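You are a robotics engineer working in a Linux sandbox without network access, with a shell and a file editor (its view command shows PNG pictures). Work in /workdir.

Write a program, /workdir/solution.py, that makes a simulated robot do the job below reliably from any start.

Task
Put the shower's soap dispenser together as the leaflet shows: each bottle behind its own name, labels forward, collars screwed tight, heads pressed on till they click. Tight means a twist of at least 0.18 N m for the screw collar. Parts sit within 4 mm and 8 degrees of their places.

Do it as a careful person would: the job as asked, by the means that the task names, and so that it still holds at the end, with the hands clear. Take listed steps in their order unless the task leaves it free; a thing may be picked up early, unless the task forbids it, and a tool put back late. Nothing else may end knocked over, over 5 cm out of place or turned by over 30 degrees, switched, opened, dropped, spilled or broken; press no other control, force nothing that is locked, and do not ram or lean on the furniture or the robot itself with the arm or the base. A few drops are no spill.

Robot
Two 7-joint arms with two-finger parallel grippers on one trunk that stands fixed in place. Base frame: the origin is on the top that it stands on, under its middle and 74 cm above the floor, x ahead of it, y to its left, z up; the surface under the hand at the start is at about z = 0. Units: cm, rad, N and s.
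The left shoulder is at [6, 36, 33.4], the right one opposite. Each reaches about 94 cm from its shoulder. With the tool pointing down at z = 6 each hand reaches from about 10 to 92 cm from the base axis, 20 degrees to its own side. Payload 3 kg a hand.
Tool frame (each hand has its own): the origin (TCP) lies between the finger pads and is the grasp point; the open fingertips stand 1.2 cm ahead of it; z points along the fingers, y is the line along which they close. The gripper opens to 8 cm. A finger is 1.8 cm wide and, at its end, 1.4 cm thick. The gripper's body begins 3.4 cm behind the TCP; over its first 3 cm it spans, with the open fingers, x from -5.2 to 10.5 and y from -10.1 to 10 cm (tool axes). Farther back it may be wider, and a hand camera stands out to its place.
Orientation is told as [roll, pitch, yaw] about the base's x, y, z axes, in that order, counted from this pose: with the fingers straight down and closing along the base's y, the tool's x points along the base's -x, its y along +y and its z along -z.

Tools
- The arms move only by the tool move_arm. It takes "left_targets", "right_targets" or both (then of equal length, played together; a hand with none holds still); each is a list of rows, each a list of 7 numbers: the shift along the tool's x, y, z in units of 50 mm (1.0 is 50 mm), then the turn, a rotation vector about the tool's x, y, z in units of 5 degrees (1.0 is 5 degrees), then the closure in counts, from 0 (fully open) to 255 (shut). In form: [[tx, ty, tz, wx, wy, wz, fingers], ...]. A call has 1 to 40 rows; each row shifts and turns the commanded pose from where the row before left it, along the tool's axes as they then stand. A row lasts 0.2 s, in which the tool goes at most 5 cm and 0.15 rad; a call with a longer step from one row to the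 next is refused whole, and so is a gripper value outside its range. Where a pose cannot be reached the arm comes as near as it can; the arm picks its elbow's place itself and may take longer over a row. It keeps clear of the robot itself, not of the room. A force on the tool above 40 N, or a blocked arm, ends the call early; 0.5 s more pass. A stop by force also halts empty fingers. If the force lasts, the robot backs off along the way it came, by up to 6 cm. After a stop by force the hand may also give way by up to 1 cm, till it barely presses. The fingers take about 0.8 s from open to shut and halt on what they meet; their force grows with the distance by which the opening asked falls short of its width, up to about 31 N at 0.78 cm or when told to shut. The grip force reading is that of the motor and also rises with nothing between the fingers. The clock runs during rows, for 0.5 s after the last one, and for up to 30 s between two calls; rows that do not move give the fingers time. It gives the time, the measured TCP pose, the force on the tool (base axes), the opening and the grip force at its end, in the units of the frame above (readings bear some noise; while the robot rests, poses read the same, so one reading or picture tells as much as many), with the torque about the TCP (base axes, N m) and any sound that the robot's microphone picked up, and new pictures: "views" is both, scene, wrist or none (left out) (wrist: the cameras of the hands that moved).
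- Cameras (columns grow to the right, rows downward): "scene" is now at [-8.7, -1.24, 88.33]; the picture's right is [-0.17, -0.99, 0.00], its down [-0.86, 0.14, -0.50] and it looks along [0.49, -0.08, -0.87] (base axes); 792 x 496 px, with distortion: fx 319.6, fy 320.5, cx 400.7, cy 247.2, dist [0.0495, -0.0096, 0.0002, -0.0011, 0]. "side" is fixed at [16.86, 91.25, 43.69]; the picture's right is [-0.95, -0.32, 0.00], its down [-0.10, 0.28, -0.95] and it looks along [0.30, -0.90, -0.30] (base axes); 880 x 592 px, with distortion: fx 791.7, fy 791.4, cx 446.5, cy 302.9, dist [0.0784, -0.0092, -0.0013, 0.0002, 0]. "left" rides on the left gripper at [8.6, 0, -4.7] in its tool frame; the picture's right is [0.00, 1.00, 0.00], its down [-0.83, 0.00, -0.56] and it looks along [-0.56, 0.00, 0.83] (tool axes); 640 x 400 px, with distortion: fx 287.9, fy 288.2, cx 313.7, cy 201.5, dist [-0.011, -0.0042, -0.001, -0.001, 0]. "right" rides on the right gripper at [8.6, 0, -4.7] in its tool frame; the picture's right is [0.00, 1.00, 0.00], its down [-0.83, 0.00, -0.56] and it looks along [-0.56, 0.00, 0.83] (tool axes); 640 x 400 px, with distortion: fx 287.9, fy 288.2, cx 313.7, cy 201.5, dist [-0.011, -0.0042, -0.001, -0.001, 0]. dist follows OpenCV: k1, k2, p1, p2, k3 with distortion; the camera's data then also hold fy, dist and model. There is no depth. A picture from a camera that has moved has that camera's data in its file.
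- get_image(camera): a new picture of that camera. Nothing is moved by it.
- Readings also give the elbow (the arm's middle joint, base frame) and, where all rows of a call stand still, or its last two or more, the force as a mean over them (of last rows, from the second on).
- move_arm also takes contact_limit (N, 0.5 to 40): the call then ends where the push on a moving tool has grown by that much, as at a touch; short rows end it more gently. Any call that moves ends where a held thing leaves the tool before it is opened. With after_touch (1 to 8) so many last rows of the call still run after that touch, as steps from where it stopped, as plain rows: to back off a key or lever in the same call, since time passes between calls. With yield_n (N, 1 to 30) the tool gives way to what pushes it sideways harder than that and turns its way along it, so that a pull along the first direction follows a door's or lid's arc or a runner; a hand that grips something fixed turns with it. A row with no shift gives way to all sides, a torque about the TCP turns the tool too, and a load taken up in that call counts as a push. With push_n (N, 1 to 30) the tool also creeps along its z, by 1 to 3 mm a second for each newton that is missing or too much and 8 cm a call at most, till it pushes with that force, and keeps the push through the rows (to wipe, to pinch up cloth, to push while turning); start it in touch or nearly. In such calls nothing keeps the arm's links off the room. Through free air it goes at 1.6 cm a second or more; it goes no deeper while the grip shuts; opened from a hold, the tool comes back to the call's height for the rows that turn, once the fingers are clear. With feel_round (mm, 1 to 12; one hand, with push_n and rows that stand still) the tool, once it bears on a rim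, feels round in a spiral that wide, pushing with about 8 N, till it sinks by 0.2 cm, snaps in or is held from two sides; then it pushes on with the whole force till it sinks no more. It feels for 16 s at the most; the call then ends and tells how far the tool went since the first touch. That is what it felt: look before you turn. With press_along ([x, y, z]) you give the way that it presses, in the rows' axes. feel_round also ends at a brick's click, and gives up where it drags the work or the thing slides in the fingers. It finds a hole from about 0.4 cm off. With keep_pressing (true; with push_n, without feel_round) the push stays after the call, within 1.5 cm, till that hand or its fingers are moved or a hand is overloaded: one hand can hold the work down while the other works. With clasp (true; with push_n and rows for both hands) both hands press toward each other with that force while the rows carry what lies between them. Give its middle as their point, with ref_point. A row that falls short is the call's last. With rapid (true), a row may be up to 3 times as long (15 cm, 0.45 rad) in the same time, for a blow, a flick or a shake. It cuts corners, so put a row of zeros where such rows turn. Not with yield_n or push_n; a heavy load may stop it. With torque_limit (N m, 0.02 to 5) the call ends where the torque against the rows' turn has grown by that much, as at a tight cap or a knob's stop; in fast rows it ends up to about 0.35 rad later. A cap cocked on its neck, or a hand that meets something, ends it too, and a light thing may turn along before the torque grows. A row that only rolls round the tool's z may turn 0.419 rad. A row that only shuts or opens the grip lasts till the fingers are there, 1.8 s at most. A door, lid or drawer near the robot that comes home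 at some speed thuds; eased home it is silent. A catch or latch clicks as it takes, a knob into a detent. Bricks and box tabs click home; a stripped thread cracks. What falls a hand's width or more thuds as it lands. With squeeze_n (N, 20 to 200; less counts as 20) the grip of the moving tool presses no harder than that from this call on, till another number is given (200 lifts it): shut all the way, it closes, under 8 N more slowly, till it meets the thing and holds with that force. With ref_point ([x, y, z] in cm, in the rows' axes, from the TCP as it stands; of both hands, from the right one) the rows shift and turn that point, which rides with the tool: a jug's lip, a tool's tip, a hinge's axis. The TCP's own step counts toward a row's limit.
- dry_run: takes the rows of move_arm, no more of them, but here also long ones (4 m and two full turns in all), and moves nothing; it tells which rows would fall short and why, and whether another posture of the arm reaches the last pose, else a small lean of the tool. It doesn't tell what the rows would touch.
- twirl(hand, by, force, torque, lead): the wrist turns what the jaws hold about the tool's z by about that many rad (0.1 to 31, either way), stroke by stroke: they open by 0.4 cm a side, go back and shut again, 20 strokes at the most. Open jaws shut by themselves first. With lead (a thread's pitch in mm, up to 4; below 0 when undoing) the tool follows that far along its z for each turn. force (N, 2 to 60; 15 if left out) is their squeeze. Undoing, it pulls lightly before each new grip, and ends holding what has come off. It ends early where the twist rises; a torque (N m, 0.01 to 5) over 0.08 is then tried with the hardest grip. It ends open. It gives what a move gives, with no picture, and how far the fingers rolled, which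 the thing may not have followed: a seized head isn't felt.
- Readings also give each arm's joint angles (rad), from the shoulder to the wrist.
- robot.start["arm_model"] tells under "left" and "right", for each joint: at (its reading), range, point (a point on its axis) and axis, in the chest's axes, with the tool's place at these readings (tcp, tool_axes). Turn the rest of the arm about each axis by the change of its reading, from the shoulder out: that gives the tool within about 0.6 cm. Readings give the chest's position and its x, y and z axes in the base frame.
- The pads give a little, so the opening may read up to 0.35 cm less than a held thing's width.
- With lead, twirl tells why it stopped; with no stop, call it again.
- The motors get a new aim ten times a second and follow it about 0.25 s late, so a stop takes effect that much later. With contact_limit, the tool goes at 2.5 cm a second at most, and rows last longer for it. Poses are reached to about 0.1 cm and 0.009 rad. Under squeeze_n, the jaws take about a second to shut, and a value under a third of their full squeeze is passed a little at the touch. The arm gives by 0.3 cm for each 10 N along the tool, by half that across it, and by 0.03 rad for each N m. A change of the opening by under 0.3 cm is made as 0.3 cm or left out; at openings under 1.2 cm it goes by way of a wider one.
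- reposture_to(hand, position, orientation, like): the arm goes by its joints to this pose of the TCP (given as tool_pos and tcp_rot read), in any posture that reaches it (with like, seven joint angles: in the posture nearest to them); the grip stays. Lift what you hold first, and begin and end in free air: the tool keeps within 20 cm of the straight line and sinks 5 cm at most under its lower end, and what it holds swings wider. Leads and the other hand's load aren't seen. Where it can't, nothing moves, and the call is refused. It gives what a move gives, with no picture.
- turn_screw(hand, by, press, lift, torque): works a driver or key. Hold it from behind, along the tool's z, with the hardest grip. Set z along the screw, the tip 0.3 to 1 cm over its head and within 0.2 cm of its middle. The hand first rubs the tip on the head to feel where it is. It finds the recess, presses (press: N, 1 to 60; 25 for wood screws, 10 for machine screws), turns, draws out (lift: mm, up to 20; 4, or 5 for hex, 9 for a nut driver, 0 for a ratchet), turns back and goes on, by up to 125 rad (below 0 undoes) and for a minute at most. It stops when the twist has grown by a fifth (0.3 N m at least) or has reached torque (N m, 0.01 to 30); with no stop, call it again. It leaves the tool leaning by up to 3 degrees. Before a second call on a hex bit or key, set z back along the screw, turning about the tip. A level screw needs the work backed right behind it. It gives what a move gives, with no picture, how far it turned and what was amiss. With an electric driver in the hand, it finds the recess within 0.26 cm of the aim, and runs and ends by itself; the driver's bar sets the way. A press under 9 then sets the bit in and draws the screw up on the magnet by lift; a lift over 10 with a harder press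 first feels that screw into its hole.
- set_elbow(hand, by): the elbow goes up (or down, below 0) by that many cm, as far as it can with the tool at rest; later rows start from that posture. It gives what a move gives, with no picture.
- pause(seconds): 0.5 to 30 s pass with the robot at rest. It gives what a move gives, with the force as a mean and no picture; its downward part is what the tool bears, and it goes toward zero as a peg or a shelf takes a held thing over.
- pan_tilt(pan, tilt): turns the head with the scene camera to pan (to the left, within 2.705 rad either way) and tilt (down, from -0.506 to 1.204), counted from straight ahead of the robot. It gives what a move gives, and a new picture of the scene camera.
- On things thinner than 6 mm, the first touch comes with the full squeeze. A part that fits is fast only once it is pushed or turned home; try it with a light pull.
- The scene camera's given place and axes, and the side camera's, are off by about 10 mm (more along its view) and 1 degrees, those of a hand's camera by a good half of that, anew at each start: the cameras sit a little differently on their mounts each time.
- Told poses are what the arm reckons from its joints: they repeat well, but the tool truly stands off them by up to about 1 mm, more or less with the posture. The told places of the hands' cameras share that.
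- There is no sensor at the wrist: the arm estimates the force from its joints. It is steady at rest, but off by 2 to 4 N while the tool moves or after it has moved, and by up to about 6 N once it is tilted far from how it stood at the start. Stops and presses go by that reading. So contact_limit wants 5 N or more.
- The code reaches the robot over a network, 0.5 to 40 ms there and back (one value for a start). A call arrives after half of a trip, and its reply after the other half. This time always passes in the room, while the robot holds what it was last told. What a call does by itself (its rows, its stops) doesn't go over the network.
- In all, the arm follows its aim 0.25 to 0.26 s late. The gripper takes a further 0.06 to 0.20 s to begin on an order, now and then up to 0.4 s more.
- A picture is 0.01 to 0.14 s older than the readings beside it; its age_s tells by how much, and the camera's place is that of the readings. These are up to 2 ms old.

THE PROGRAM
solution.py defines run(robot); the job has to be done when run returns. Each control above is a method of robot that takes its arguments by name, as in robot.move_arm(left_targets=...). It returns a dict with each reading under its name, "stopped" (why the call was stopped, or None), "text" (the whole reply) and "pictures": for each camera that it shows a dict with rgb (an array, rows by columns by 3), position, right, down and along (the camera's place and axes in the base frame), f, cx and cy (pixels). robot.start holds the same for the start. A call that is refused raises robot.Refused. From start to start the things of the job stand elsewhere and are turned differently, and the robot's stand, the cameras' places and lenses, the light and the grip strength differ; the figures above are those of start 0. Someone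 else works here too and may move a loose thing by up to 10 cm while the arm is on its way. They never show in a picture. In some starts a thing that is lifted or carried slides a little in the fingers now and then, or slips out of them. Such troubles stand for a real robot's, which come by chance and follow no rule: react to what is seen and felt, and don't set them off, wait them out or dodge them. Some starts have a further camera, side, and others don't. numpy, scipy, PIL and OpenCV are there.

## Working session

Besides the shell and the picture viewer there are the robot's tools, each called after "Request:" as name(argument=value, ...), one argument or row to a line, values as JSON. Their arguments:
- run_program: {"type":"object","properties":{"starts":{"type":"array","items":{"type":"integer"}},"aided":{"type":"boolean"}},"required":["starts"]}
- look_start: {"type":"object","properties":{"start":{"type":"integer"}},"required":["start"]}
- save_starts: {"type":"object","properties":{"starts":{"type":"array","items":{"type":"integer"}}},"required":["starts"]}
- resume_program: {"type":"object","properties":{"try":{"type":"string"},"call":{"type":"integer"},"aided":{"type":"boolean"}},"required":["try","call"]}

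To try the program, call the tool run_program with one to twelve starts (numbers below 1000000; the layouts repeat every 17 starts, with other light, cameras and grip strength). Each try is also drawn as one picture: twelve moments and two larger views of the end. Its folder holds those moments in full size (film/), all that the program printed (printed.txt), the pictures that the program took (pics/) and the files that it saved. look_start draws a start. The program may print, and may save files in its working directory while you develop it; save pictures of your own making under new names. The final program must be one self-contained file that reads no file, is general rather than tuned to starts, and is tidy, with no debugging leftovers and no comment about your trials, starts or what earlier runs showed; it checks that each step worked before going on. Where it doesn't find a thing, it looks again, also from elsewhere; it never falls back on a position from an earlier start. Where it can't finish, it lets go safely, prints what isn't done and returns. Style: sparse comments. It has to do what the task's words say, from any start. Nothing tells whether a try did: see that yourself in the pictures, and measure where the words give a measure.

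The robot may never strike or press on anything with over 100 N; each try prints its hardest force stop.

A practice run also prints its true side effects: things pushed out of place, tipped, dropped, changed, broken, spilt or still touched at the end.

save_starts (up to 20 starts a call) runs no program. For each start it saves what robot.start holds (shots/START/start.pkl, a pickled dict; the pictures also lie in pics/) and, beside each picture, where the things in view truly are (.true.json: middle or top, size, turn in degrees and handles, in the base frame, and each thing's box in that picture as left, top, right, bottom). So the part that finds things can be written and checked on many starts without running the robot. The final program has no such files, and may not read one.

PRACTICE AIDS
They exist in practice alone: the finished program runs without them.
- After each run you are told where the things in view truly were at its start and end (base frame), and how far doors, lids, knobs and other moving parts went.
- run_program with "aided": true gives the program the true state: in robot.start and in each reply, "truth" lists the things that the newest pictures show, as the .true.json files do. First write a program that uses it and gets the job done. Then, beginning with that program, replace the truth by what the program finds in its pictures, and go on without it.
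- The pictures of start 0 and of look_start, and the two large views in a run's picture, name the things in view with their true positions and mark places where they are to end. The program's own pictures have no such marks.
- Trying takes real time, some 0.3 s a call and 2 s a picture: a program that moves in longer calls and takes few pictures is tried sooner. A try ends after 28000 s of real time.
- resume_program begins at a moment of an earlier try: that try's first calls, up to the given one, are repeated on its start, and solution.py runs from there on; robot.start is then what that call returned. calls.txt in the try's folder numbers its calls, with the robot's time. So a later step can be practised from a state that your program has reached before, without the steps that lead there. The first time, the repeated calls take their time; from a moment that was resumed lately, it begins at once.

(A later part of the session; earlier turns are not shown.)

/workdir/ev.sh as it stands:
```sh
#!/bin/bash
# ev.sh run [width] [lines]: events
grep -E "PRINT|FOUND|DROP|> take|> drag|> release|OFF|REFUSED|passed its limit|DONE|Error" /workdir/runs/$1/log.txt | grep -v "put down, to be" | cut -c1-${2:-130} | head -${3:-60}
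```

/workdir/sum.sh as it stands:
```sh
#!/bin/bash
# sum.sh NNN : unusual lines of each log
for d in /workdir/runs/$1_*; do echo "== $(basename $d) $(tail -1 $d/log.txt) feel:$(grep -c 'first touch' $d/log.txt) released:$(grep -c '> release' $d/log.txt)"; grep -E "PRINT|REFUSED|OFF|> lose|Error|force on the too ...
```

Request:
run_program(
  starts=[39,40,41,42,44,46,47,48,50,36,37],
  aided=true,
)

```text
start 39: the program ran to its end; ended at 1150 s after 526 calls; force stops 0; side effects: none; picture: runs/028_start39/film.png
truly, at the start (base frame, cm): dispenser caddy middle [44.9, -17.0, 1.8], turned -176.0 degrees; drip tray middle [26.8, -4.5, 1.1], turned 173.0 degrees; green dispenser bottle middle [40.4, 25.9, 6.1], turned -100.0 degrees; dip pump middle [43.0, -35.3, 8.8], turned -79.0 degrees; orange dispenser bottle middle [22.8, 7.3, 6.1], turned -112.0 degrees; dip pump middle [44.2, -41.2, 8.8], turned -79.0 degrees; blue dispenser bottle middle [33.2, 15.5, 6.1], turned -134.0 degrees; dip pump middle [45.4, -47.1, 8.8], turned -79.0 degrees; screw collar middle [27.1, -18.4, 1.0], turned 115.0 degrees; pump head middle [17.4, -21.5, 1.1], turned -83.0 degrees; screw collar middle [34.3, -33.2, 1.0], turned 106.0 degrees; pump head middle [21.0, -26.6, 1.1], turned -113.0 degrees; screw collar middle [32.4, -43.1, 1.0], turned 82.0 degrees; pump head middle [25.2, -42.7, 1.1], turned -97.0 degrees; pump stand middle [44.2, -41.2, 6.1], turned -79.0 degrees; leaflet middle [66.3, 17.6, 13.3], turned -82.0 degrees
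truly, at the end (base frame, cm): dispenser caddy middle [44.9, -17.0, 1.8], turned -176.0 degrees; drip tray middle [44.8, -13.7, 3.9], turned -176.0 degrees; green dispenser bottle middle [53.0, -19.3, 7.1], turned -175.0 degrees; dip pump middle [37.5, -20.4, 9.8], turned -57.0 degrees; orange dispenser bottle middle [45.2, -19.9, 7.1], turned -176.0 degrees; dip pump middle [45.2, -19.9, 9.8], turned -58.0 degrees; blue dispenser bottle middle [37.4, -20.4, 7.1], turned -176.0 degrees; dip pump middle [52.9, -19.3, 9.8], turned -40.0 degrees; screw collar middle [53.0, -19.3, 12.7], turned 160.0 degrees; pump head middle [45.1, -18.4, 17.4], turned -177.0 degrees; screw collar middle [45.2, -19.9, 12.7], turned 120.0 degrees; pump head middle [37.3, -19.0, 17.5], turned -175.0 degrees; screw collar middle [37.4, -20.4, 12.7], turned -113.0 degrees; pump head middle [52.8, -17.8, 17.5], turned -176.0 degrees

start 40: the program ran to its end; ended at 1293 s after 638 calls; force stops 0; side effects: none; picture: runs/028_start40/film.png
truly, at the start (base frame, cm): dispenser caddy middle [47.1, -8.7, 1.8], turned -91.0 degrees; drip tray middle [27.8, -12.8, 1.1], turned -115.0 degrees; green dispenser bottle middle [49.0, 17.8, 6.1], turned 107.0 degrees; dip pump middle [45.4, -33.4, 8.8], turned -60.0 degrees; orange dispenser bottle middle [27.1, 12.4, 6.1], turned -88.0 degrees; dip pump middle [48.3, -38.6, 8.8], turned -60.0 degrees; blue dispenser bottle middle [33.5, 4.7, 6.1], turned 173.0 degrees; dip pump middle [51.3, -43.8, 8.8], turned -60.0 degrees; screw collar middle [32.3, -28.5, 1.0], turned 94.0 degrees; pump head middle [22.0, -25.8, 1.1], turned -87.0 degrees; screw collar middle [34.9, -36.7, 1.0], turned 78.0 degrees; pump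 head middle [25.2, -30.8, 1.1], turned -63.0 degrees; screw collar middle [33.2, -45.4, 1.0], turned 109.0 degrees; pump head middle [26.7, -41.5, 1.1], turned -105.0 degrees; leaflet middle [69.1, 12.9, 13.3], turned -93.0 degrees; pump stand middle [48.3, -38.6, 6.1], turned -60.0 degrees
truly, at the end (base frame, cm): dispenser caddy middle [47.1, -8.7, 1.8], turned -91.0 degrees; drip tray middle [43.8, -8.5, 3.9], turned -91.0 degrees; green dispenser bottle middle [50.2, -1.0, 7.1], turned -91.0 degrees; dip pump middle [49.7, -16.5, 9.8], turned -42.0 degrees; orange dispenser bottle middle [49.9, -8.8, 7.1], turned -93.0 degrees; dip pump middle [49.8, -8.7, 9.8], turned -35.0 degrees; blue dispenser bottle middle [49.8, -16.5, 7.1], turned -92.0 degrees; dip pump middle [50.2, -1.0, 9.8], turned -16.0 degrees; screw collar middle [50.2, -1.0, 12.7], turned 131.0 degrees; pump head middle [48.7, -0.9, 17.4], turned -91.0 degrees; screw collar middle [49.8, -16.5, 12.7], turned 161.0 degrees; pump head middle [48.4, -8.7, 17.5], turned -91.0 degrees; screw collar middle [49.9, -8.8, 12.7], turned 76.0 degrees; pump head middle [48.2, -16.5, 17.5], turned -92.0 degrees

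start 41: the program ran to its end; ended at 1714 s after 708 calls; force stops 0; side effects: none; picture: runs/028_start41/film.png
truly, at the start (base frame, cm): dispenser caddy middle [39.0, 9.7, 1.8], turned 127.0 degrees; drip tray middle [18.8, 11.5, 1.1], turned -84.0 degrees; green dispenser bottle middle [49.6, 43.1, 6.1], turned -100.0 degrees; dip pump middle [44.6, -10.3, 8.8], turned -73.0 degrees; orange dispenser bottle middle [26.0, 28.9, 6.1], turned -138.0 degrees; dip pump middle [46.4, -16.0, 8.8], turned -73.0 degrees; blue dispenser bottle middle [50.7, 33.4, 6.1], turned -139.0 degrees; dip pump middle [48.2, -21.8, 8.8], turned -73.0 degrees; screw collar middle [35.0, -8.0, 1.0], turned 85.0 degrees; pump head middle [15.9, -3.2, 1.1], turned -90.0 degrees; screw collar middle [35.6, -15.8, 1.0], turned -38.0 degrees; pump head middle [28.5, -15.5, 1.1], turned -61.0 degrees; screw collar middle [34.2, -24.6, 1.0], turned 28.0 degrees; pump head middle [13.7, -9.3, 1.1], turned -61.0 degrees; leaflet middle [67.7, 39.1, 13.3], turned -94.0 degrees; pump stand middle [46.4, -16.0, 6.1], turned -73.0 degrees
truly, at the end (base frame, cm): dispenser caddy middle [39.0, 9.7, 1.8], turned 127.0 degrees; drip tray middle [41.8, 11.8, 3.9], turned -53.0 degrees; green dispenser bottle middle [41.6, 1.9, 7.1], turned 127.0 degrees; dip pump middle [32.1, 14.2, 9.8], turned -39.0 degrees; orange dispenser bottle middle [36.9, 8.1, 7.1], turned 127.0 degrees; dip pump middle [36.9, 8.1, 9.8], turned -49.0 degrees; blue dispenser bottle middle [32.1, 14.2, 7.1], turned 128.0 degrees; dip pump middle [41.5, 1.9, 9.8], turned -38.0 degrees; screw collar middle [41.6, 1.9, 12.7], turned 131.0 degrees; pump head middle [38.1, 9.0, 17.4], turned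 127.0 degrees; screw collar middle [36.9, 8.1, 12.7], turned -21.0 degrees; pump head middle [42.7, 2.8, 17.4], turned 127.0 degrees; screw collar middle [32.1, 14.2, 12.7], turned 62.0 degrees; pump head middle [4.4, -15.8, 0.8], turned 102.0 degrees
Not done: putting the head in its place, and what comes after it; it fails again and again

start 42: the program ran to its end; ended at 1008 s after 464 calls; force stops 0; side effects: none; picture: runs/028_start42/film.png
truly, at the start (base frame, cm): dispenser caddy middle [40.5, 0.8, 1.8], turned -65.0 degrees; drip tray middle [18.3, 12.4, 1.1], turned -95.0 degrees; green dispenser bottle middle [37.8, 20.5, 6.1], turned -85.0 degrees; dip pump middle [50.2, -23.1, 8.8], turned -73.0 degrees; orange dispenser bottle middle [32.5, 30.1, 6.1], turned -102.0 degrees; dip pump middle [51.9, -28.8, 8.8], turned -73.0 degrees; blue dispenser bottle middle [45.7, 26.0, 6.1], turned -15.0 degrees; dip pump middle [53.7, -34.6, 8.8], turned -73.0 degrees; screw collar middle [35.5, -21.2, 1.0], turned 101.0 degrees; pump head middle [16.6, -11.4, 1.1], turned -126.0 degrees; screw collar middle [40.1, -31.5, 1.0], turned 82.0 degrees; pump head middle [24.2, -23.4, 1.1], turned -72.0 degrees; screw collar middle [33.3, -28.7, 1.0], turned 104.0 degrees; pump head middle [24.1, -29.4, 1.1], turned -109.0 degrees; pump stand middle [51.9, -28.8, 6.1], turned -73.0 degrees; leaflet middle [65.5, 33.4, 13.3], turned -87.0 degrees
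truly, at the end (base frame, cm): dispenser caddy middle [40.5, 0.8, 1.8], turned -65.0 degrees; drip tray middle [37.4, -0.6, 3.9], turned 115.0 degrees; green dispenser bottle middle [39.9, 9.1, 7.1], turned -65.0 degrees; dip pump middle [46.4, -5.1, 9.8], turned -55.0 degrees; orange dispenser bottle middle [43.1, 2.0, 7.1], turned -65.0 degrees; dip pump middle [43.1, 2.0, 9.8], turned -37.0 degrees; blue dispenser bottle middle [46.4, -5.1, 7.1], turned -65.0 degrees; dip pump middle [39.9, 9.1, 9.8], turned -22.0 degrees; screw collar middle [39.9, 9.1, 12.7], turned 120.0 degrees; pump head middle [41.7, 1.4, 17.5], turned -66.0 degrees; screw collar middle [46.4, -5.1, 12.7], turned 99.0 degrees; pump head middle [38.6, 8.5, 17.4], turned -65.0 degrees; screw collar middle [43.1, 2.0, 12.7], turned 126.0 degrees; pump head middle [45.1, -5.7, 17.5], turned -66.0 degrees

start 44: the program ran to its end; ended at 1076 s after 502 calls; force stops 0; side effects: none; picture: runs/028_start44/film.png
truly, at the start (base frame, cm): dispenser caddy middle [39.7, 1.5, 1.8], turned -175.0 degrees; drip tray middle [28.0, -14.5, 1.1], turned 179.0 degrees; green dispenser bottle middle [39.6, 24.1, 6.1], turned -122.0 degrees; dip pump middle [50.7, -23.6, 8.8], turned -88.0 degrees; orange dispenser bottle middle [17.8, 8.1, 6.1], turned -138.0 degrees; dip pump middle [51.0, -29.6, 8.8], turned -88.0 degrees; blue dispenser bottle middle [30.6, 13.9, 6.1], turned 126.0 degrees; dip pump middle [51.2, -35.6, 8.8], turned -88.0 degrees; screw collar middle [40.4, -26.0, 1.0], turned -82.0 degrees; pump head middle [20.7, -24.0, 1.1], turned -62.0 degrees; screw collar middle [31.6, -25.5, 1.0], turned -95.0 degrees; pump head middle [13.4, -24.0, 1.1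], turned -76.0 degrees; screw collar middle [34.0, -36.4, 1.0], turned 121.0 degrees; pump head middle [26.1, -38.8, 1.1], turned -89.0 degrees; leaflet middle [67.5, 19.6, 13.3], turned -100.0 degrees; pump stand middle [51.0, -29.6, 6.1], turned -88.0 degrees
truly, at the end (base frame, cm): dispenser caddy middle [39.7, 1.5, 1.8], turned -175.0 degrees; drip tray middle [39.5, 4.9, 3.9], turned -176.0 degrees; green dispenser bottle middle [47.8, -0.7, 7.1], turned -175.0 degrees; dip pump middle [32.2, -1.9, 9.8], turned -56.0 degrees; orange dispenser bottle middle [39.9, -1.2, 7.1], turned -175.0 degrees; dip pump middle [39.9, -1.2, 9.8], turned -55.0 degrees; blue dispenser bottle middle [32.1, -1.8, 7.1], turned -175.0 degrees; dip pump middle [47.7, -0.8, 9.8], turned -63.0 degrees; screw collar middle [47.8, -0.7, 12.7], turned -42.0 degrees; pump head middle [47.6, 0.7, 17.5], turned -175.0 degrees; screw collar middle [39.9, -1.2, 12.7], turned -96.0 degrees; pump head middle [32.1, -0.4, 17.5], turned -176.0 degrees; screw collar middle [32.1, -1.8, 12.7], turned 46.0 degrees; pump head middle [39.8, 0.3, 17.4], turned -176.0 degrees

start 46: the program ran to its end; ended at 1144 s after 531 calls; force stops 0; side effects: none; picture: runs/028_start46/film.png
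truly, at the start (base frame, cm): dispenser caddy middle [33.4, 7.7, 1.8], turned 178.0 degrees; drip tray middle [14.8, -17.4, 1.1], turned -69.0 degrees; green dispenser bottle middle [45.5, 39.9, 6.1], turned -152.0 degrees; dip pump middle [51.8, -6.1, 8.8], turned -80.0 degrees; orange dispenser bottle middle [20.5, 33.0, 6.1], turned 77.0 degrees; dip pump middle [52.9, -12.0, 8.8], turned -80.0 degrees; blue dispenser bottle middle [32.9, 35.0, 6.1], turned 178.0 degrees; dip pump middle [54.0, -17.9, 8.8], turned -80.0 degrees; screw collar middle [37.8, -7.6, 1.0], turned -172.0 degrees; pump head middle [28.8, -5.8, 1.1], turned -90.0 degrees; screw collar middle [36.2, -14.4, 1.0], turned 62.0 degrees; pump head middle [27.0, -12.6, 1.1], turned -63.0 degrees; screw collar middle [43.1, -23.4, 1.0], turned 128.0 degrees; pump head middle [31.3, -26.3, 1.1], turned -114.0 degrees; leaflet middle [67.7, 26.4, 13.3], turned -86.0 degrees; pump stand middle [52.9, -12.0, 6.1], turned -80.0 degrees
truly, at the end (base frame, cm): dispenser caddy middle [33.4, 7.7, 1.8], turned 178.0 degrees; drip tray middle [33.6, 11.1, 3.9], turned 178.0 degrees; green dispenser bottle middle [41.1, 4.5, 7.1], turned 178.0 degrees; dip pump middle [25.5, 5.1, 9.8], turned -55.0 degrees; orange dispenser bottle middle [33.2, 5.0, 7.1], turned 178.0 degrees; dip pump middle [33.2, 5.0, 9.8], turned -46.0 degrees; blue dispenser bottle middle [25.6, 5.1, 7.1], turned 178.0 degrees; dip pump middle [41.0, 4.5, 9.8], turned -53.0 degrees; screw collar middle [33.2, 5.0, 12.7], turned -148.0 degrees; pump head middle [25.6, 6.6, 17.5], turned 178.0 degrees; screw collar middle [41.1, 4.5, 12.7], turned 70.0 degrees; pump head middle [33.2, 6.5, 17.5], turned 179.0 degrees; screw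 collar middle [25.6, 5.1, 12.7], turned 120.0 degrees; pump head middle [41.1, 6.0, 17.4], turned 177.0 degrees

start 47: the simulator could not run this start; take another

start 48: the program ran to its end; ended at 1099 s after 509 calls; force stops 0; side effects: none; picture: runs/028_start48/film.png
truly, at the start (base frame, cm): dispenser caddy middle [41.4, 2.1, 1.8], turned -80.0 degrees; drip tray middle [23.5, -3.1, 1.1], turned 87.0 degrees; green dispenser bottle middle [53.2, 29.1, 6.1], turned -2.0 degrees; dip pump middle [46.1, -24.9, 8.8], turned -92.0 degrees; orange dispenser bottle middle [21.2, 15.0, 6.1], turned -134.0 degrees; dip pump middle [45.9, -30.9, 8.8], turned -92.0 degrees; blue dispenser bottle middle [42.9, 26.4, 6.1], turned 78.0 degrees; dip pump middle [45.7, -36.9, 8.8], turned -92.0 degrees; screw collar middle [32.7, -15.0, 1.0], turned 62.0 degrees; pump head middle [14.9, -6.7, 1.1], turned -71.0 degrees; screw collar middle [31.6, -25.5, 1.0], turned 78.0 degrees; pump head middle [12.4, -14.9, 1.1], turned -70.0 degrees; screw collar middle [34.8, -35.2, 1.0], turned 78.0 degrees; pump head middle [14.6, -23.1, 1.1], turned -126.0 degrees; pump stand middle [45.9, -30.9, 6.1], turned -92.0 degrees; leaflet middle [69.6, 26.4, 13.3], turned -88.0 degrees
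truly, at the end (base frame, cm): dispenser caddy middle [41.4, 2.1, 1.8], turned -80.0 degrees; drip tray middle [38.0, 1.5, 3.9], turned 100.0 degrees; green dispenser bottle middle [42.8, 10.2, 7.1], turned -79.0 degrees; dip pump middle [45.5, -5.1, 9.8], turned -68.0 degrees; orange dispenser bottle middle [44.1, 2.5, 7.1], turned -80.0 degrees; dip pump middle [44.2, 2.5, 9.8], turned -51.0 degrees; blue dispenser bottle middle [45.5, -5.1, 7.1], turned -80.0 degrees; dip pump middle [42.7, 10.2, 9.8], turned -34.0 degrees; screw collar middle [42.8, 10.2, 12.7], turned 80.0 degrees; pump head middle [41.3, 9.9, 17.4], turned -79.0 degrees; screw collar middle [44.1, 2.5, 12.7], turned 96.0 degrees; pump head middle [42.7, 2.2, 17.4], turned -80.0 degrees; screw collar middle [45.5, -5.1, 12.7], turned -130.0 degrees; pump head middle [44.0, -5.3, 17.5], turned -80.0 degrees

start 50: the program ran to its end; ended at 1176 s after 543 calls; force stops 0; side effects: none; picture: runs/028_start50/film.png
truly, at the start (base frame, cm): dispenser caddy middle [38.4, 0.9, 1.8], turned 83.0 degrees; drip tray middle [24.6, -3.9, 1.1], turned -104.0 degrees; green dispenser bottle middle [41.8, 31.8, 6.1], turned -110.0 degrees; dip pump middle [53.4, -20.7, 8.8], turned -88.0 degrees; orange dispenser bottle middle [24.6, 12.4, 6.1], turned -133.0 degrees; dip pump middle [53.6, -26.7, 8.8], turned -88.0 degrees; blue dispenser bottle middle [37.2, 21.3, 6.1], turned -162.0 degrees; dip pump middle [53.8, -32.7, 8.8], turned -88.0 degrees; screw collar middle [40.4, -17.4, 1.0], turned 96.0 degrees; pump head middle [27.5, -18.1, 1.1], turned -105.0 degrees; screw collar middle [34.1, -19.0, 1.0], turned 100.0 degrees; pump head middle [29.6, -26.4,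 1.1], turned -136.0 degrees; screw collar middle [42.8, -23.2, 1.0], turned 67.0 degrees; pump head middle [13.2, -24.7, 1.1], turned -65.0 degrees; leaflet middle [66.7, 30.4, 13.3], turned -92.0 degrees; pump stand middle [53.6, -26.7, 6.1], turned -88.0 degrees
truly, at the end (base frame, cm): dispenser caddy middle [38.4, 0.9, 1.8], turned 83.0 degrees; drip tray middle [41.8, 0.5, 3.9], turned -97.0 degrees; green dispenser bottle middle [34.7, -6.5, 7.1], turned 83.0 degrees; dip pump middle [36.6, 9.1, 9.8], turned -52.0 degrees; orange dispenser bottle middle [35.7, 1.2, 7.1], turned 83.0 degrees; dip pump middle [35.7, 1.2, 9.8], turned -54.0 degrees; blue dispenser bottle middle [36.6, 9.0, 7.1], turned 83.0 degrees; dip pump middle [34.6, -6.5, 9.8], turned -49.0 degrees; screw collar middle [34.7, -6.5, 12.7], turned 129.0 degrees; pump head middle [36.1, -6.7, 17.4], turned 82.0 degrees; screw collar middle [36.6, 9.0, 12.7], turned 88.0 degrees; pump head middle [37.1, 1.0, 17.4], turned 81.0 degrees; screw collar middle [35.7, 1.2, 12.7], turned 71.0 degrees; pump head middle [38.0, 8.9, 17.4], turned 82.0 degrees

start 36: the simulator could not run this start; take another

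start 37: the program ran to its end; ended at 1096 s after 524 calls; force stops 0; side effects: none; picture: runs/028_start37/film.png
truly, at the start (base frame, cm): dispenser caddy middle [44.6, 0.2, 1.8], turned -9.0 degrees; drip tray middle [15.7, 8.3, 1.1], turned -133.0 degrees; green dispenser bottle middle [38.8, 35.8, 6.1], turned -146.0 degrees; dip pump middle [41.1, -13.8, 8.8], turned -90.0 degrees; orange dispenser bottle middle [31.1, 25.2, 6.1], turned -65.0 degrees; dip pump middle [41.1, -19.8, 8.8], turned -90.0 degrees; blue dispenser bottle middle [42.4, 23.7, 6.1], turned -84.0 degrees; dip pump middle [41.1, -25.8, 8.8], turned -90.0 degrees; screw collar middle [26.8, -3.7, 1.0], turned 87.0 degrees; pump head middle [16.8, -4.8, 1.1], turned -70.0 degrees; screw collar middle [27.0, -11.4, 1.0], turned 87.0 degrees; pump head middle [13.5, -13.5, 1.1], turned -105.0 degrees; screw collar middle [28.8, -24.9, 1.0], turned 61.0 degrees; pump head middle [11.7, -18.2, 1.1], turned -87.0 degrees; leaflet middle [60.3, 35.9, 13.3], turned -82.0 degrees; pump stand middle [41.1, -19.8, 6.1], turned -90.0 degrees
truly, at the end (base frame, cm): dispenser caddy middle [44.6, 0.2, 1.8], turned -9.0 degrees; drip tray middle [44.2, -3.2, 3.9], turned 172.0 degrees; green dispenser bottle middle [37.4, 4.2, 7.1], turned -9.0 degrees; dip pump middle [52.9, 1.8, 9.8], turned -67.0 degrees; orange dispenser bottle middle [45.0, 3.0, 7.1], turned -8.0 degrees; dip pump middle [44.9, 3.0, 9.8], turned -57.0 degrees; blue dispenser bottle middle [52.8, 1.8, 7.1], turned -8.0 degrees; dip pump middle [37.4, 4.2, 9.8], turned -71.0 degrees; screw collar middle [37.4, 4.2, 12.7], turned 104.0 degrees; pump head middle [37.2, 2.7, 17.5], turned -9.0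 degrees; screw collar middle [45.0, 3.0, 12.7], turned 60.0 degrees; pump head middle [44.8, 1.6, 17.5], turned -7.0 degrees; screw collar middle [52.8, 1.8, 12.7], turned 93.0 degrees; pump head middle [52.6, 0.3, 17.4], turned -9.0 degrees
```

```bash
cd /workdir; ./sum.sh 028 150 9; ./ev.sh 028_start41 140 200 | awk '/> take head/{n++} n>=3' | head -24
```

```text
== 028_start36 [ 922.2 c408]    twirl left stopped: the twist at the wrist rose to the torque asked for heard: None [37.95, -20.17, 14.35] [1.6, 1.9, -1.0] 5.16 feel:0 released:10
== 028_start37 [1096.3 c524] cpu 254 feel:0 released:13
[ 383.0 c225] > lose pump [ 41.2 -19.7  20.8]
[ 383.9 c226] PRINT the pump has slipped out of the left hand
== 028_start39 [1149.6 c526] cpu 274 feel:0 released:14
[1088.6 c490] PRINT the head has been put down, to be taken anew
== 028_start40 [1292.5 c638] cpu 284 feel:0 released:15
[ 216.2 c108] > lose green bottle [48.9 17.8  7.1]
[ 217.5 c109] PRINT the green bottle has slipped out of the left hand
[ 288.0 c147] > lose green bottle [52.1 18.1  2.5]
[ 288.0 c147] PRINT the green bottle has been put down, to be taken anew
[ 348.7 c183] PRINT the green bottle has been put down, to be taken anew
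== 028_start41 [1713.8 c708] cpu 360 feel:0 released:12
[1055.1 c481] > lose head [15.  -8.6  3.5]
[1056.4 c482] PRINT the head has slipped out of the right hand
[1099.9 c500] > lose head [14.1 -8.6  0. ]
[1099.9 c500] PRINT the head is not where it was
[1180.6 c529]   OFF left [2.14 0.46] [ 12.1 -11.8   3.6] [ 1.299  0.592  0.049  2.126  0.471  0.859 -2.712]
[1181.7 c530] > lose head [  9.2 -11.6   2.1]
[1181.7 c530] PRINT no hand could take the head from where it was
[1234.9 c545]   OFF left [2.11 0.26] [ 13.9 -14.1   3.6] [1.232 0.641 0.089 2.032 0.412 0.895 0.459]
[1236.0 c546] > lose head [ 10.  -13.9   1.1]
== 028_start42 [1008.3 c464] cpu 250 feel:0 released:13
== 028_start44 [1076.2 c502] cpu 272 feel:0 released:13
[ 173.8 c69] > lose tray [ 28.  -14.6   0. ]
[ 173.8 c69] PRINT the tray is not where it was
== 028_start46 [1143.8 c531] cpu 268 feel:0 released:15
[ 249.7 c129] PRINT the orange bottle has been put down, to be taken anew
[ 623.0 c323] PRINT the collar is not where it was
[1097.2 c500] PRINT the head has been put down, to be taken anew
== 028_start47 [ 865.4 c375]    twirl left stopped: the twist at the wrist rose to the torque asked for heard: None [25.78, 3.13, 14.36] [-1.2, 0.0, -1.6] 5.02 feel:0 released:10
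== 028_start48 [1098.9 c509] cpu 258 feel:0 released:14
[1029.1 c472] PRINT the head has been put down, to be taken anew
== 028_start50 [1176.2 c543] cpu 281 feel:0 released:14
[1012.5 c463] > lose head [ 14.5 -24.1   0. ]
[1012.5 c463] PRINT the head is not where it was
[1094.5 c496] PRINT the head has tilted in the fingers
[1120.3 c509] PRINT the head has been put down, to be taken anew
[1032.1 c469] > take head right cost 4.8 at [14.9 -8.7  0. ] lean 15 tilt 0 rel 15 w 2.15 direct True
[1056.4 c482] PRINT the head has slipped out of the right hand
[1063.9 c487]   FOUND head centre [14.1 -8.5  1.1] tilt 180
[1080.1 c493]   FOUND head centre [14.  -8.5  0. ] tilt 0
[1080.1 c493] > take head right cost 5.2 at [14.  -8.5  0. ] lean 15 tilt 0 rel 15 w 2.15 direct True
[1099.9 c500] PRINT the head is not where it was
[1142.8 c518]   FOUND head centre [  4.4 -11.6   0. ] tilt 0
[1150.9 c522]   FOUND head centre [  4.5 -11.5   1.1] tilt 180
[1150.9 c522] > drag head [  4.5 -11.5   2.1]
[1180.6 c529]   OFF left [2.14 0.46] [ 12.1 -11.8   3.6] [ 1.299  0.592  0.049  2.126  0.471  0.859 -2.712]
[1181.7 c530] PRINT no hand could take the head from where it was
[1211.5 c540]   FOUND head centre [  6.3 -13.7   1.1] tilt 90
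[1211.5 c540] > drag head [  5.2 -13.7   1.1]
[1234.9 c545]   OFF left [2.11 0.26] [ 13.9 -14.1   3.6] [1.232 0.641 0.089 2.032 0.412 0.895 0.459]
[1236.0 c546] PRINT no hand could take the head from where it was
[1267.7 c561]   FOUND head centre [  6.  -13.7   1.1] tilt 90
[1267.7 c561] > drag head [  4.9 -13.8   1.1]
[1307.7 c572]   OFF left [2.13 0.32] [ 13.3 -15.6   3.7] [ 1.286  0.604  0.045  2.122  0.789  0.719 -2.498]
[1308.8 c573] PRINT no hand could take the head from where it was
[1348.3 c588]   FOUND head centre [  5.7 -13.8   1.1] tilt 90
[1348.3 c588] > drag head [  4.7 -13.9   1.1]
[1390.5 c599]   OFF left [2.17 0.26] [ 13.1 -15.6   3.7] [1.285 0.607 0.047 2.117 0.777 0.726 0.656]
[1392.3 c600] PRINT no hand could take the head from where it was
[1432.4 c616]   FOUND head centre [  5.4 -14.    1.1] tilt 90
```

```bash
cd /workdir && ls dev runs | head -80 && wc -l dev/[a-e]_*.py && cat mk.sh && cat dev/a_model.py
```

```text
dev:
__pycache__
a_model.py
b_motion.py
c_vision.py
cam0.py
d_scene.py
dbg.py
e1.py
e2.py
e3.py
e4.py
e_job.py
ed.py
fix0.npy
lib.py
old_pads.txt
rep.py
show.py
t1.py
t10.py
t11.py
t12.py
t13.py
t14.py
t15.py
t16.py
t17.py
t18.py
t19.py
t2.py
t20.py
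t21.py
t22.py
t23.py
t24.py
t25.py
t26.py
t27.py
t28.py
t29.py
t3.py
t30.py
t31.py
t32.py
t33.py
t34.py
t35.py
t36.py
t37.py
t38.py
t39.py
t4.py
t40.py
t41.py
t42.py
t43.py
t44.py
t45.py
t46.py
t47.py
t48.py
t49.py
t5.py
t50.py
t51.py
t52.py
t53.py
t54.py
t55.py
t56.py
t57.py
t58.py
t59.py
t6.py
t60.py
t7.py
t8.py
t9.py
x.py
  338 dev/a_model.py
  490 dev/b_motion.py
  256 dev/c_vision.py
  272 dev/d_scene.py
  413 dev/e_job.py
 1769 total
#!/bin/bash
# mk.sh [wrap args] = with logging wrapper; mk.sh final = clean
cd /workdir
cat dev/[a-e]_*.py > solution.py
if [ "$1" != final ]; then printf "\n\nimport sys; sys.path.insert(0,'/workdir/dev')\nimport dbg\nrun = dbg.wrap(globals(), $1)\n" >> solution.py; fi
python -m py_compile solution.py && wc -l solution.py
"""Puts the shower's soap dispenser together: tray, bottles, dip pumps, collars, heads."""
from collections import namedtuple
from functools import cache
from itertools import permutations, product

import cv2
import numpy as np
from scipy.ndimage import maximum_filter
from scipy.spatial.transform import Rotation

# ---------------------------------------------------------------- poses (cm, degrees)

DOWN = np.diag([-1.0, 1.0, -1.0, 1.0])
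UP = np.array([0.0, 0.0, 1.0])


def frame(x=0.0, y=0.0, z=0.0, yaw=0.0, pitch=0.0, roll=0.0):
    T = np.eye(4)
    T[:3, :3] = Rotation.from_euler("xyz", [roll, pitch, yaw], degrees=True).as_matrix()
    T[:3, 3] = x, y, z
    return T


def pointing(x, y, z, yaw=0.0, lean=0.0):
    """Tool pose with the fingers down, leaning about their closing line away from the camera."""
    return frame(x, y, z, yaw) @ DOWN @ frame(pitch=lean)


def twist(v):
    T = np.eye(4)
    T[:3, :3] = Rotation.from_rotvec(v[3:]).as_matrix()
    T[:3, 3] = v[:3]
    return T


def shifted(T, by):
    T = np.array(T)
    T[..., :3, 3] += by
    return T


def raised(T, dz):
    return shifted(T, dz * UP)


def carry(T, points):
    return points @ T[:3, :3].T + T[:3, 3]


def carry_all(poses, points):
    return np.asarray(points) @ poses[:, :3, :3].transpose(0, 2, 1) + poses[:, None, :3, 3]


def inv(T):
    return np.linalg.inv(T)


def yaw_of(T):
    return np.degrees(np.arctan2(T[1, 0], T[0, 0]))


def tilt_of(T):
    return np.degrees(np.arccos(np.clip(T[2, 2], -1, 1)))


def on_side(T):
    return abs(T[2, 2]) < 0.45


def apart(A, B):
    """Distance and angle between two poses."""
    turn = Rotation.from_matrix(A[:3, :3].T @ B[:3, :3]).magnitude()
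    return np.linalg.norm(A[:3, 3] - B[:3, 3]), np.degrees(turn)


def between(A, B, step):
    distance, angle = apart(A, B)
    parts = np.linspace(0, 1, max(int(np.ceil(max(distance / step, angle / 7.0))), 1) + 1)
    turn = Rotation.from_matrix(A[:3, :3].T @ B[:3, :3]).as_rotvec()
    return np.array([shifted(A @ twist(np.r_[0, 0, 0, f * turn]), f * (B - A)[:3, 3]) for f in parts])


def unit(v):
    return v / np.maximum(np.linalg.norm(v, axis=-1, keepdims=True), 1e-9)


# ---------------------------------------------------------------- shapes

# A tint weighs the logs of red, green, blue, the least and the most of them, so that a shape stands out.
PALE, DULL, BLACK = (0, 0, 0, 1.0, -0.6), (0, 0, 0, -1.0, 0.6), (0, 0, 0, 0.45, -1.0)
DARK, WOOD = (-0.33, -0.34, -0.33, 0, 0), (0, 2.3, -1.8, 0, 0)
COLOURS = {"green": (-0.7, 1.0, -0.3, 0, 0), "orange": (0.7, 0, -0.7, 0, 0), "blue": (-0.8, 0, 0.8, 0, 0)}


class Block:
    """A box with rounded upright edges and bevelled faces, or with no height a mark on a face.

    It shows only within that range, and if lying is given, only when the thing does or does not lie on its side."""

    def __init__(self, sx, sy, z0, z1, tint=None, x=0.0, y=0.0, radius=0.0, bevel=0.0, base=None, within=99.0, lying=None):
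        self.half = np.array([sx, sy, z1 - z0]) / 2
        self.pose = (np.eye(4) if base is None else base) @ frame(x, y, (z0 + z1) / 2)
        self.radius, self.tint, self.solid, self.within, self.lying = radius, tint, z1 > z0, within, lying
        angles = np.radians(np.arange(5.625, 360, 11.25))
        rim = np.c_[np.cos(angles), np.sin(angles)]
        rings = []
        for inset, z in ((bevel, self.half[2]), (0.0, self.half[2] - bevel)):
            r = max(radius - inset, 0.0)
            ring = np.sign(rim) * (self.half[:2] - inset - r) + r * rim
            rings += [np.c_[ring, np.full(len(ring), side * z)] for side in (1, -1)]
        self.corners = carry(self.pose, np.unique(np.vstack(rings).round(4), axis=0))
        self.tips = carry(self.pose, self.half * (UP[None] if radius > 0.5 else list(product((1, -1), (1, -1), [1]))))

    def distance(self, T, points):
        d = np.abs(carry(inv(T @ self.pose), points)) - self.half
        x, y = d[..., 0] + self.radius, d[..., 1] + self.radius
        flat = np.hypot(np.maximum(x, 0), np.maximum(y, 0)) + np.minimum(np.maximum(x, y), 0) - self.radius
        z = d[..., 2]
        return np.hypot(np.maximum(flat, 0), np.maximum(z, 0)) + np.minimum(np.maximum(flat, z), 0)

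    def hides(self, T, points, eye, margin):
        back, rays = inv(T @ self.pose), unit(eye - points)
        start, way = carry(back, points), rays @ back[:3, :3].T + 1e-9
        a, b = (-self.half - margin - start) / way, (self.half + margin - start) / way
        enter, leave = np.maximum(np.minimum(a, b).max(1), 0.45 + margin), np.maximum(a, b).min(1)
        hit = (enter < leave) & (enter < np.linalg.norm(eye - points, axis=1))
        if self.radius > 0.4 and hit.any():
            along = np.linspace(enter[hit], leave[hit], 7)[..., None]
            hit[hit] = self.distance(T, points[hit] + along * rays[hit]).min(0) < margin
        return hit

    def skin(self, step=1.5):
        axes = [np.linspace(-h, h, int(np.ceil(2 * h / step)) + 1) for h in self.half]
        grid = np.stack(np.meshgrid(*axes), -1).reshape(-1, 3)
        return carry(self.pose, grid[(np.abs(grid) > self.half - 1e-6).any(1)])


def disc(diameter, z0, z1, tint=None, **more):
    return Block(diameter, diameter, z0, z1, tint, radius=diameter / 2, **more)


def bottle_shape(tint):
    return [Block(5.0, 5.0, 0.0, 10.4, tint, radius=0.35, bevel=0.25), disc(2.36, 10.4, 12.2, tint),
            disc(1.7, 12.2, 12.2, DARK)]


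def label_shape(tint):
    return [Block(3.92, 5.16, 0.0, 0.0, (*np.negative(tint[:3]), 0.3, 0), base=frame(y=-2.5, z=6.38, roll=90))]


# Each thing's front is its -y side.
WELLS = [(-7.8, 2.81), (0.0, 2.81), (7.8, 2.81)]
SLOT_Y = -3.42
BOARD, UNDERSIDE, SPOUT = frame(y=-9.2, z=0.1, roll=60), frame(roll=180), frame(z=1.68, roll=90)
SHAPES = {
    "caddy": [Block(24.0, 13.0, 0.0, 3.6, PALE, radius=0.33, bevel=0.12), Block(20.2, 4.03, 3.55, 3.55, DARK, y=SLOT_Y)]
    + [Block(5.15, 5.15, 3.5, 3.5, DARK, x, y) for x, y in WELLS],
    "tray": [Block(20.0, 3.8, 0.0, 2.1, BLACK, radius=0.4, bevel=0.13), Block(19.5, 3.3, 2.05, 2.05, DARK, within=17.0)],
    "pump": [disc(0.55, -10.8, -3.0, PALE), disc(1.4, -2.6, 0.0, PALE), disc(2.3, 0.0, 0.2, PALE),
             disc(1.28, 0.2, 1.3, PALE), disc(1.12, 1.3, 3.25, PALE), disc(0.62, 3.25, 4.0, PALE)],
    "collar": [disc(3.35, 0.0, 1.9, PALE, lying=True), disc(3.32, 1.9, 1.9, PALE, lying=False),
               disc(1.4, 1.9, 1.9, DULL, lying=False), disc(3.32, 0.0, 0.0, PALE, base=UNDERSIDE, lying=False),
               disc(2.65, 0.0, 0.0, DULL, base=UNDERSIDE, lying=False)],
    "head": [disc(2.16, 0.0, 2.11, BLACK, bevel=0.08), disc(0.6, 0.9, 3.45, BLACK, base=SPOUT),
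             disc(0.6, -0.1, 0.69, BLACK, base=SPOUT @ frame(z=3.45, roll=55))],
    "stand": [Block(20.0, 4.4, 11.4, 12.2, WOOD), Block(20.0, 8.0, 0.0, 1.0, WOOD),
              Block(1.0, 4.4, 1.0, 11.4, x=-9.5), Block(1.0, 4.4, 1.0, 11.4, x=9.5)],
    "leaflet": [Block(42.0, 30.2, -0.3, 0.3, PALE, y=15.1, base=BOARD), Block(42.0, 19.3, 0.0, 0.4),
                Block(34.0, 9.0, 0.0, 16.0, y=4.8)],
}
TILTS = {"bottle": (0, 25, 45, 68, 90, 110), "pump": (40, 65, 85, 105), "tray": (0, 90, 180),
         "collar": (0, 45, 90, 110, 180, 225), "head": (0, 180)}
CADDY_TOP, HOLES = 3.6, [frame(x, 0.0, 12.2) for x in (-6.0, 0.0, 6.0)]
TRAY_Z, BOTTLE_Z, PUMP_Z = 2.8, 1.0, 13.2
COLLAR_START, COLLAR_END, THREAD_LEAD = 12.7, 11.75, 0.3
HEAD_START, HEAD_END = 17.0, 16.45

TABLE = (-4.0, 77.0, -62.0, 58.0)
FIXTURES = [disc(9.6, 0, 8), Block(22, 6, 7, 11, x=-3.5), Block(14, 6, 11, 95, x=-5)]
WALL = Block(20, 400, 0, 200, x=10)
for side in (36, -36):
    FIXTURES += [disc(14, 0, 12, x=6, y=side), disc(12.6, 12, 39, x=6, y=side), Block(20, 19.5, 0, 2.5, x=-2, y=side),
                 Block(16, 16, 0, 12, x=-2, y=side)]

PALM = [Block(5.6, 20.2, -10.5, -3.5), Block(2.6, 4.4, -9.0, -3.9, x=-3.9), Block(3.8, 3.6, -7.6, -3.4, x=8.7),
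        Block(5.0, 2.0, -10.5, -6.0, x=5.0), Block(2.0, 7.0, -13.5, -10.5, y=7.0), Block(2.0, 7.0, -13.5, -10.5, y=-7.0)]
PALM_SKIN = np.vstack([block.skin(1.4) for block in PALM])


def fingers(width):
    return [Block(sx, sy, z0, z1, y=side * (width / 2 + gap + sy / 2)) for side in (1, -1)
            for sx, sy, gap, z0, z1 in ((1.8, 1.45, 0.0, -0.9, 1.2), (2.1, 2.0, 0.5, -3.5, -0.9))]


class Thing:
    """A thing rides with its base (the caddy, the stand or an arm), if it has one. With no pose, it is lost."""

    def __init__(self, kind, colour=None):
        self.kind, self.colour, self.base, self.place, self.haunts = kind, colour, None, None, []
        self.shape = {"bottle": bottle_shape, "label": label_shape}[kind](COLOURS[colour]) if colour else SHAPES[kind]
        self.name = f"{colour} {kind}" if colour else kind
        self.corners = np.vstack([block.corners for block in self.shape])
        self.skin = np.vstack([block.skin() for block in self.shape if block.solid] or [self.corners])

    @property
    def pose(self):
        if self.base is None or self.place is None:
            return self.place
        return None if self.base.pose is None else self.base.pose @ self.place

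    @property
    def fallen(self):
        return bool(tilt_of(self.pose) > 12)

    def set(self, pose, base=None):
        self.base, self.place = base, pose if base is None else inv(base.pose) @ pose

    def pivot(self, pose):
        """A level frame to turn the thing about."""
        return frame(*(carry(pose, self.shape[0].pose[:3, 3]) if tilt_of(pose) > 1 else pose[:3, 3]))

    def floor(self, pose):
        return carry(pose, self.corners)[:, 2].min()

    def resting(self, turn):
        """Its pose when it touches the table at the origin, turned so."""
        middle = (self.corners.min(0) + self.corners.max(0)) / 2
        return shifted(turn, -carry(turn, middle) * [1, 1, 0] - self.floor(turn) * UP)

    def lies(self):
        """The ways in which it may come to rest on the table, or lean on something."""
        turns = [frame(roll=tilt) for tilt in TILTS.get(self.kind, [0])]
        turns += [frame(pitch=side * 90) @ frame(yaw=side * 11) for side in (1, -1) if self.kind == "head"]
        return [self.resting(turn) for turn in turns]

    def solids(self):
        pose = self.pose
        return [] if pose is None else [(block, pose) for block in self.shape if block.solid]


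def clearance(points, radii, solids):
    """The least gap between each set of balls (sets, balls, 3) and the solids."""
    least = np.full(len(points), 99.0)
    low, high = points.min(1) - 12, points.max(1) + 12
    for block, T in solids:
        corners = carry(T, block.corners)
        near = ((low < corners.max(0)) & (high > corners.min(0))).all(1)
        if near.any():
            least[near] = np.minimum(least[near], (block.distance(T, points[near]) - radii).min(1))
    return least


def hidden(points, eye, solids, margin=0.1):
    out = np.zeros(len(points), bool)
    for block, T in solids:
        out |= block.hides(T, points, eye, margin)
    return out


# ---------------------------------------------------------------- kinematics

class Chain:
    """An arm's joints, from the robot's own arm model."""

    def __init__(self, start, name):
        model = start["arm_model"][name]
        chest = np.eye(4)
        chest[:3, :3], chest[:3, 3] = np.array(start["chest axes"]).T, start["chest position"]
        self.at = np.array(model["at"])
        self.low, self.high = np.array(model["range"]).T
        self.points = carry(chest, np.array(model["point"]))
        self.axes = unit(np.array(model["axis"]) @ chest[:3, :3].T)
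        self.tool = np.eye(4)
        self.tool[:3, :3] = Rotation.from_matrix(np.array(model["tool_axes"]).T).as_matrix()
        self.tool[:3, 3] = model["tcp"]
        self.tool = chest @ self.tool
        self.cross = np.cross(self.axes[:, None], np.eye(3)).transpose(0, 2, 1)

    def forward(self, q):
        turn = (q - self.at)[..., None, None]
        spins = np.eye(3) + np.sin(turn) * self.cross + (1 - np.cos(turn)) * (self.cross @ self.cross)
        R, t = np.broadcast_to(np.eye(3), (len(q), 3, 3)), np.zeros((len(q), 3))
        points, axes = [], []
        for j in range(7):
            points.append(R @ self.points[j] + t)
            axes.append(R @ self.axes[j])
            R = R @ spins[:, j]
            t = points[-1] - R @ self.points[j]
        tool = np.tile(np.eye(4), (len(q), 1, 1))
        tool[:, :3, :3], tool[:, :3, 3] = R @ self.tool[:3, :3], R @ self.tool[:3, 3] + t
        return np.stack(points, 1), np.stack(axes, 1), tool

    def guess(self, goals, swivel=0.0, wrist=0.0):
        way = goals[:, :3, 3] - 12 * goals[:, :3, 2] - self.points[0]
        q = np.tile([0.0, 0.2, swivel, 2.7 if wrist else 2.2, wrist, 0.3 if wrist else 0.85, 0.0], (len(goals), 1))
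        q[:, 0] = np.arctan2(way[:, 1], way[:, 0]) * np.sign(self.axes[0, 2]) - swivel
        _, axes, tool = self.forward(q)
        have, want = tool[:, :3, 1], goals[:, :3, 1]
        roll = np.arctan2((np.cross(have, want) * axes[:, 6]).sum(1), (have * want).sum(1))
        middle = (self.low[6] + self.high[6]) / 2
        q[:, 6] = middle + (roll - middle + np.pi) % (2 * np.pi) - np.pi
        return q

    def solve(self, goals, seed, rounds=24):
        """Postures near the seed that reach the goals, and their strain (infinite if out of reach)."""
        q = np.array(np.broadcast_to(seed, (len(goals), 7)))
        ease = np.array([0.0, 0.0, 0.4, 0.0, 0.3, 0.0, 0.0])
        for _ in range(rounds):
            points, axes, tool = self.forward(q)
            turn = Rotation.from_matrix(goals[:, :3, :3] @ tool[:, :3, :3].transpose(0, 2, 1)).as_rotvec()
            error = np.c_[goals[:, :3, 3] - tool[:, :3, 3], 30 * turn]
            J = np.concatenate([np.cross(axes, tool[:, None, :3, 3] - points), 30 * axes], 2)
            over = q - np.clip(q, self.low + 0.22, self.high - 0.22)
            stiff = 12.0 * (over != 0)
            H = J @ J.transpose(0, 2, 1) + (ease + stiff + 1.5)[..., None] * np.eye(7)
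            step = np.linalg.solve(H, J @ error[..., None] - (ease * q + stiff * over)[..., None])[..., 0]
            q = q + step / np.maximum(1, np.abs(step).max(1, keepdims=True) / 0.35)
        spare = np.minimum(q - self.low, self.high - q).min(1)
        strain = 0.5 * (q[:, 2] ** 2 + q[:, 4] ** 2) + 40 * np.maximum(0.3 - spare, 0) ** 2
        strain += 6 * np.maximum(0.95 - q[:, 3], 0) + 25 * np.clip(0.4 - q[:, 5], 0, 0.6) ** 2
        good = (np.linalg.norm(error, axis=1) < 0.25) & (spare > 0.05) & (q[:, 3] > 0.62)
        return q, np.where(good, strain, np.inf)

    def balls(self, q, whole=False):
        """Balls that cover the arm from the elbow to the hand's flange, or else the whole of it."""
        p, a, tool = self.forward(q)
        tcp, along = tool[:, :3, 3], tool[:, :3, 2]
        shoulder, elbow, wrist = p[:, 1], p[:, 3], p[:, 5]
        fore = a[:, 4] * np.sign(((wrist - elbow) * a[:, 4]).sum(1, keepdims=True))
        balls = [(tcp - d * along, r) for d, r in ((14.0, 5.0), (18.0, 5.0), (22.0, 5.0), (25.5, 4.8))]
        balls += [(carry_all(tool, [[x, y, -13.5]])[:, 0], 3.0) for x, y in ((-4.4, 4.4), (-4.4, -4.4))]
        balls += [(wrist - d * fore + s * a[:, 5], 5.2) for d, s in ((0, 0), (0, 6.5), (0, -6.5), (8, 4), (8, -4))]
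        balls += [(wrist - d * fore, 6.5) for d in (15, 22, 29)] + [(elbow + s * a[:, 3], 6.2) for s in (5, -5)]
        if whole:
            balls += [(shoulder + s * a[:, 1] - d * UP, 6.0) for s, d in ((7, 0), (-7, 0), (4, 8), (-4, 8))]
            balls += [(shoulder + f * (elbow - shoulder), 7.5) for f in (0.25, 0.5, 0.75)]
            balls += [(carry_all(tool, [spot])[:, 0], 4.5) for spot in ((0, 7.3, -7), (0, -7.3, -7), (7.3, 0, -6), (0, 0, -3))]
        return np.stack([b[0] for b in balls], 1), np.array([b[1] for b in balls])
```

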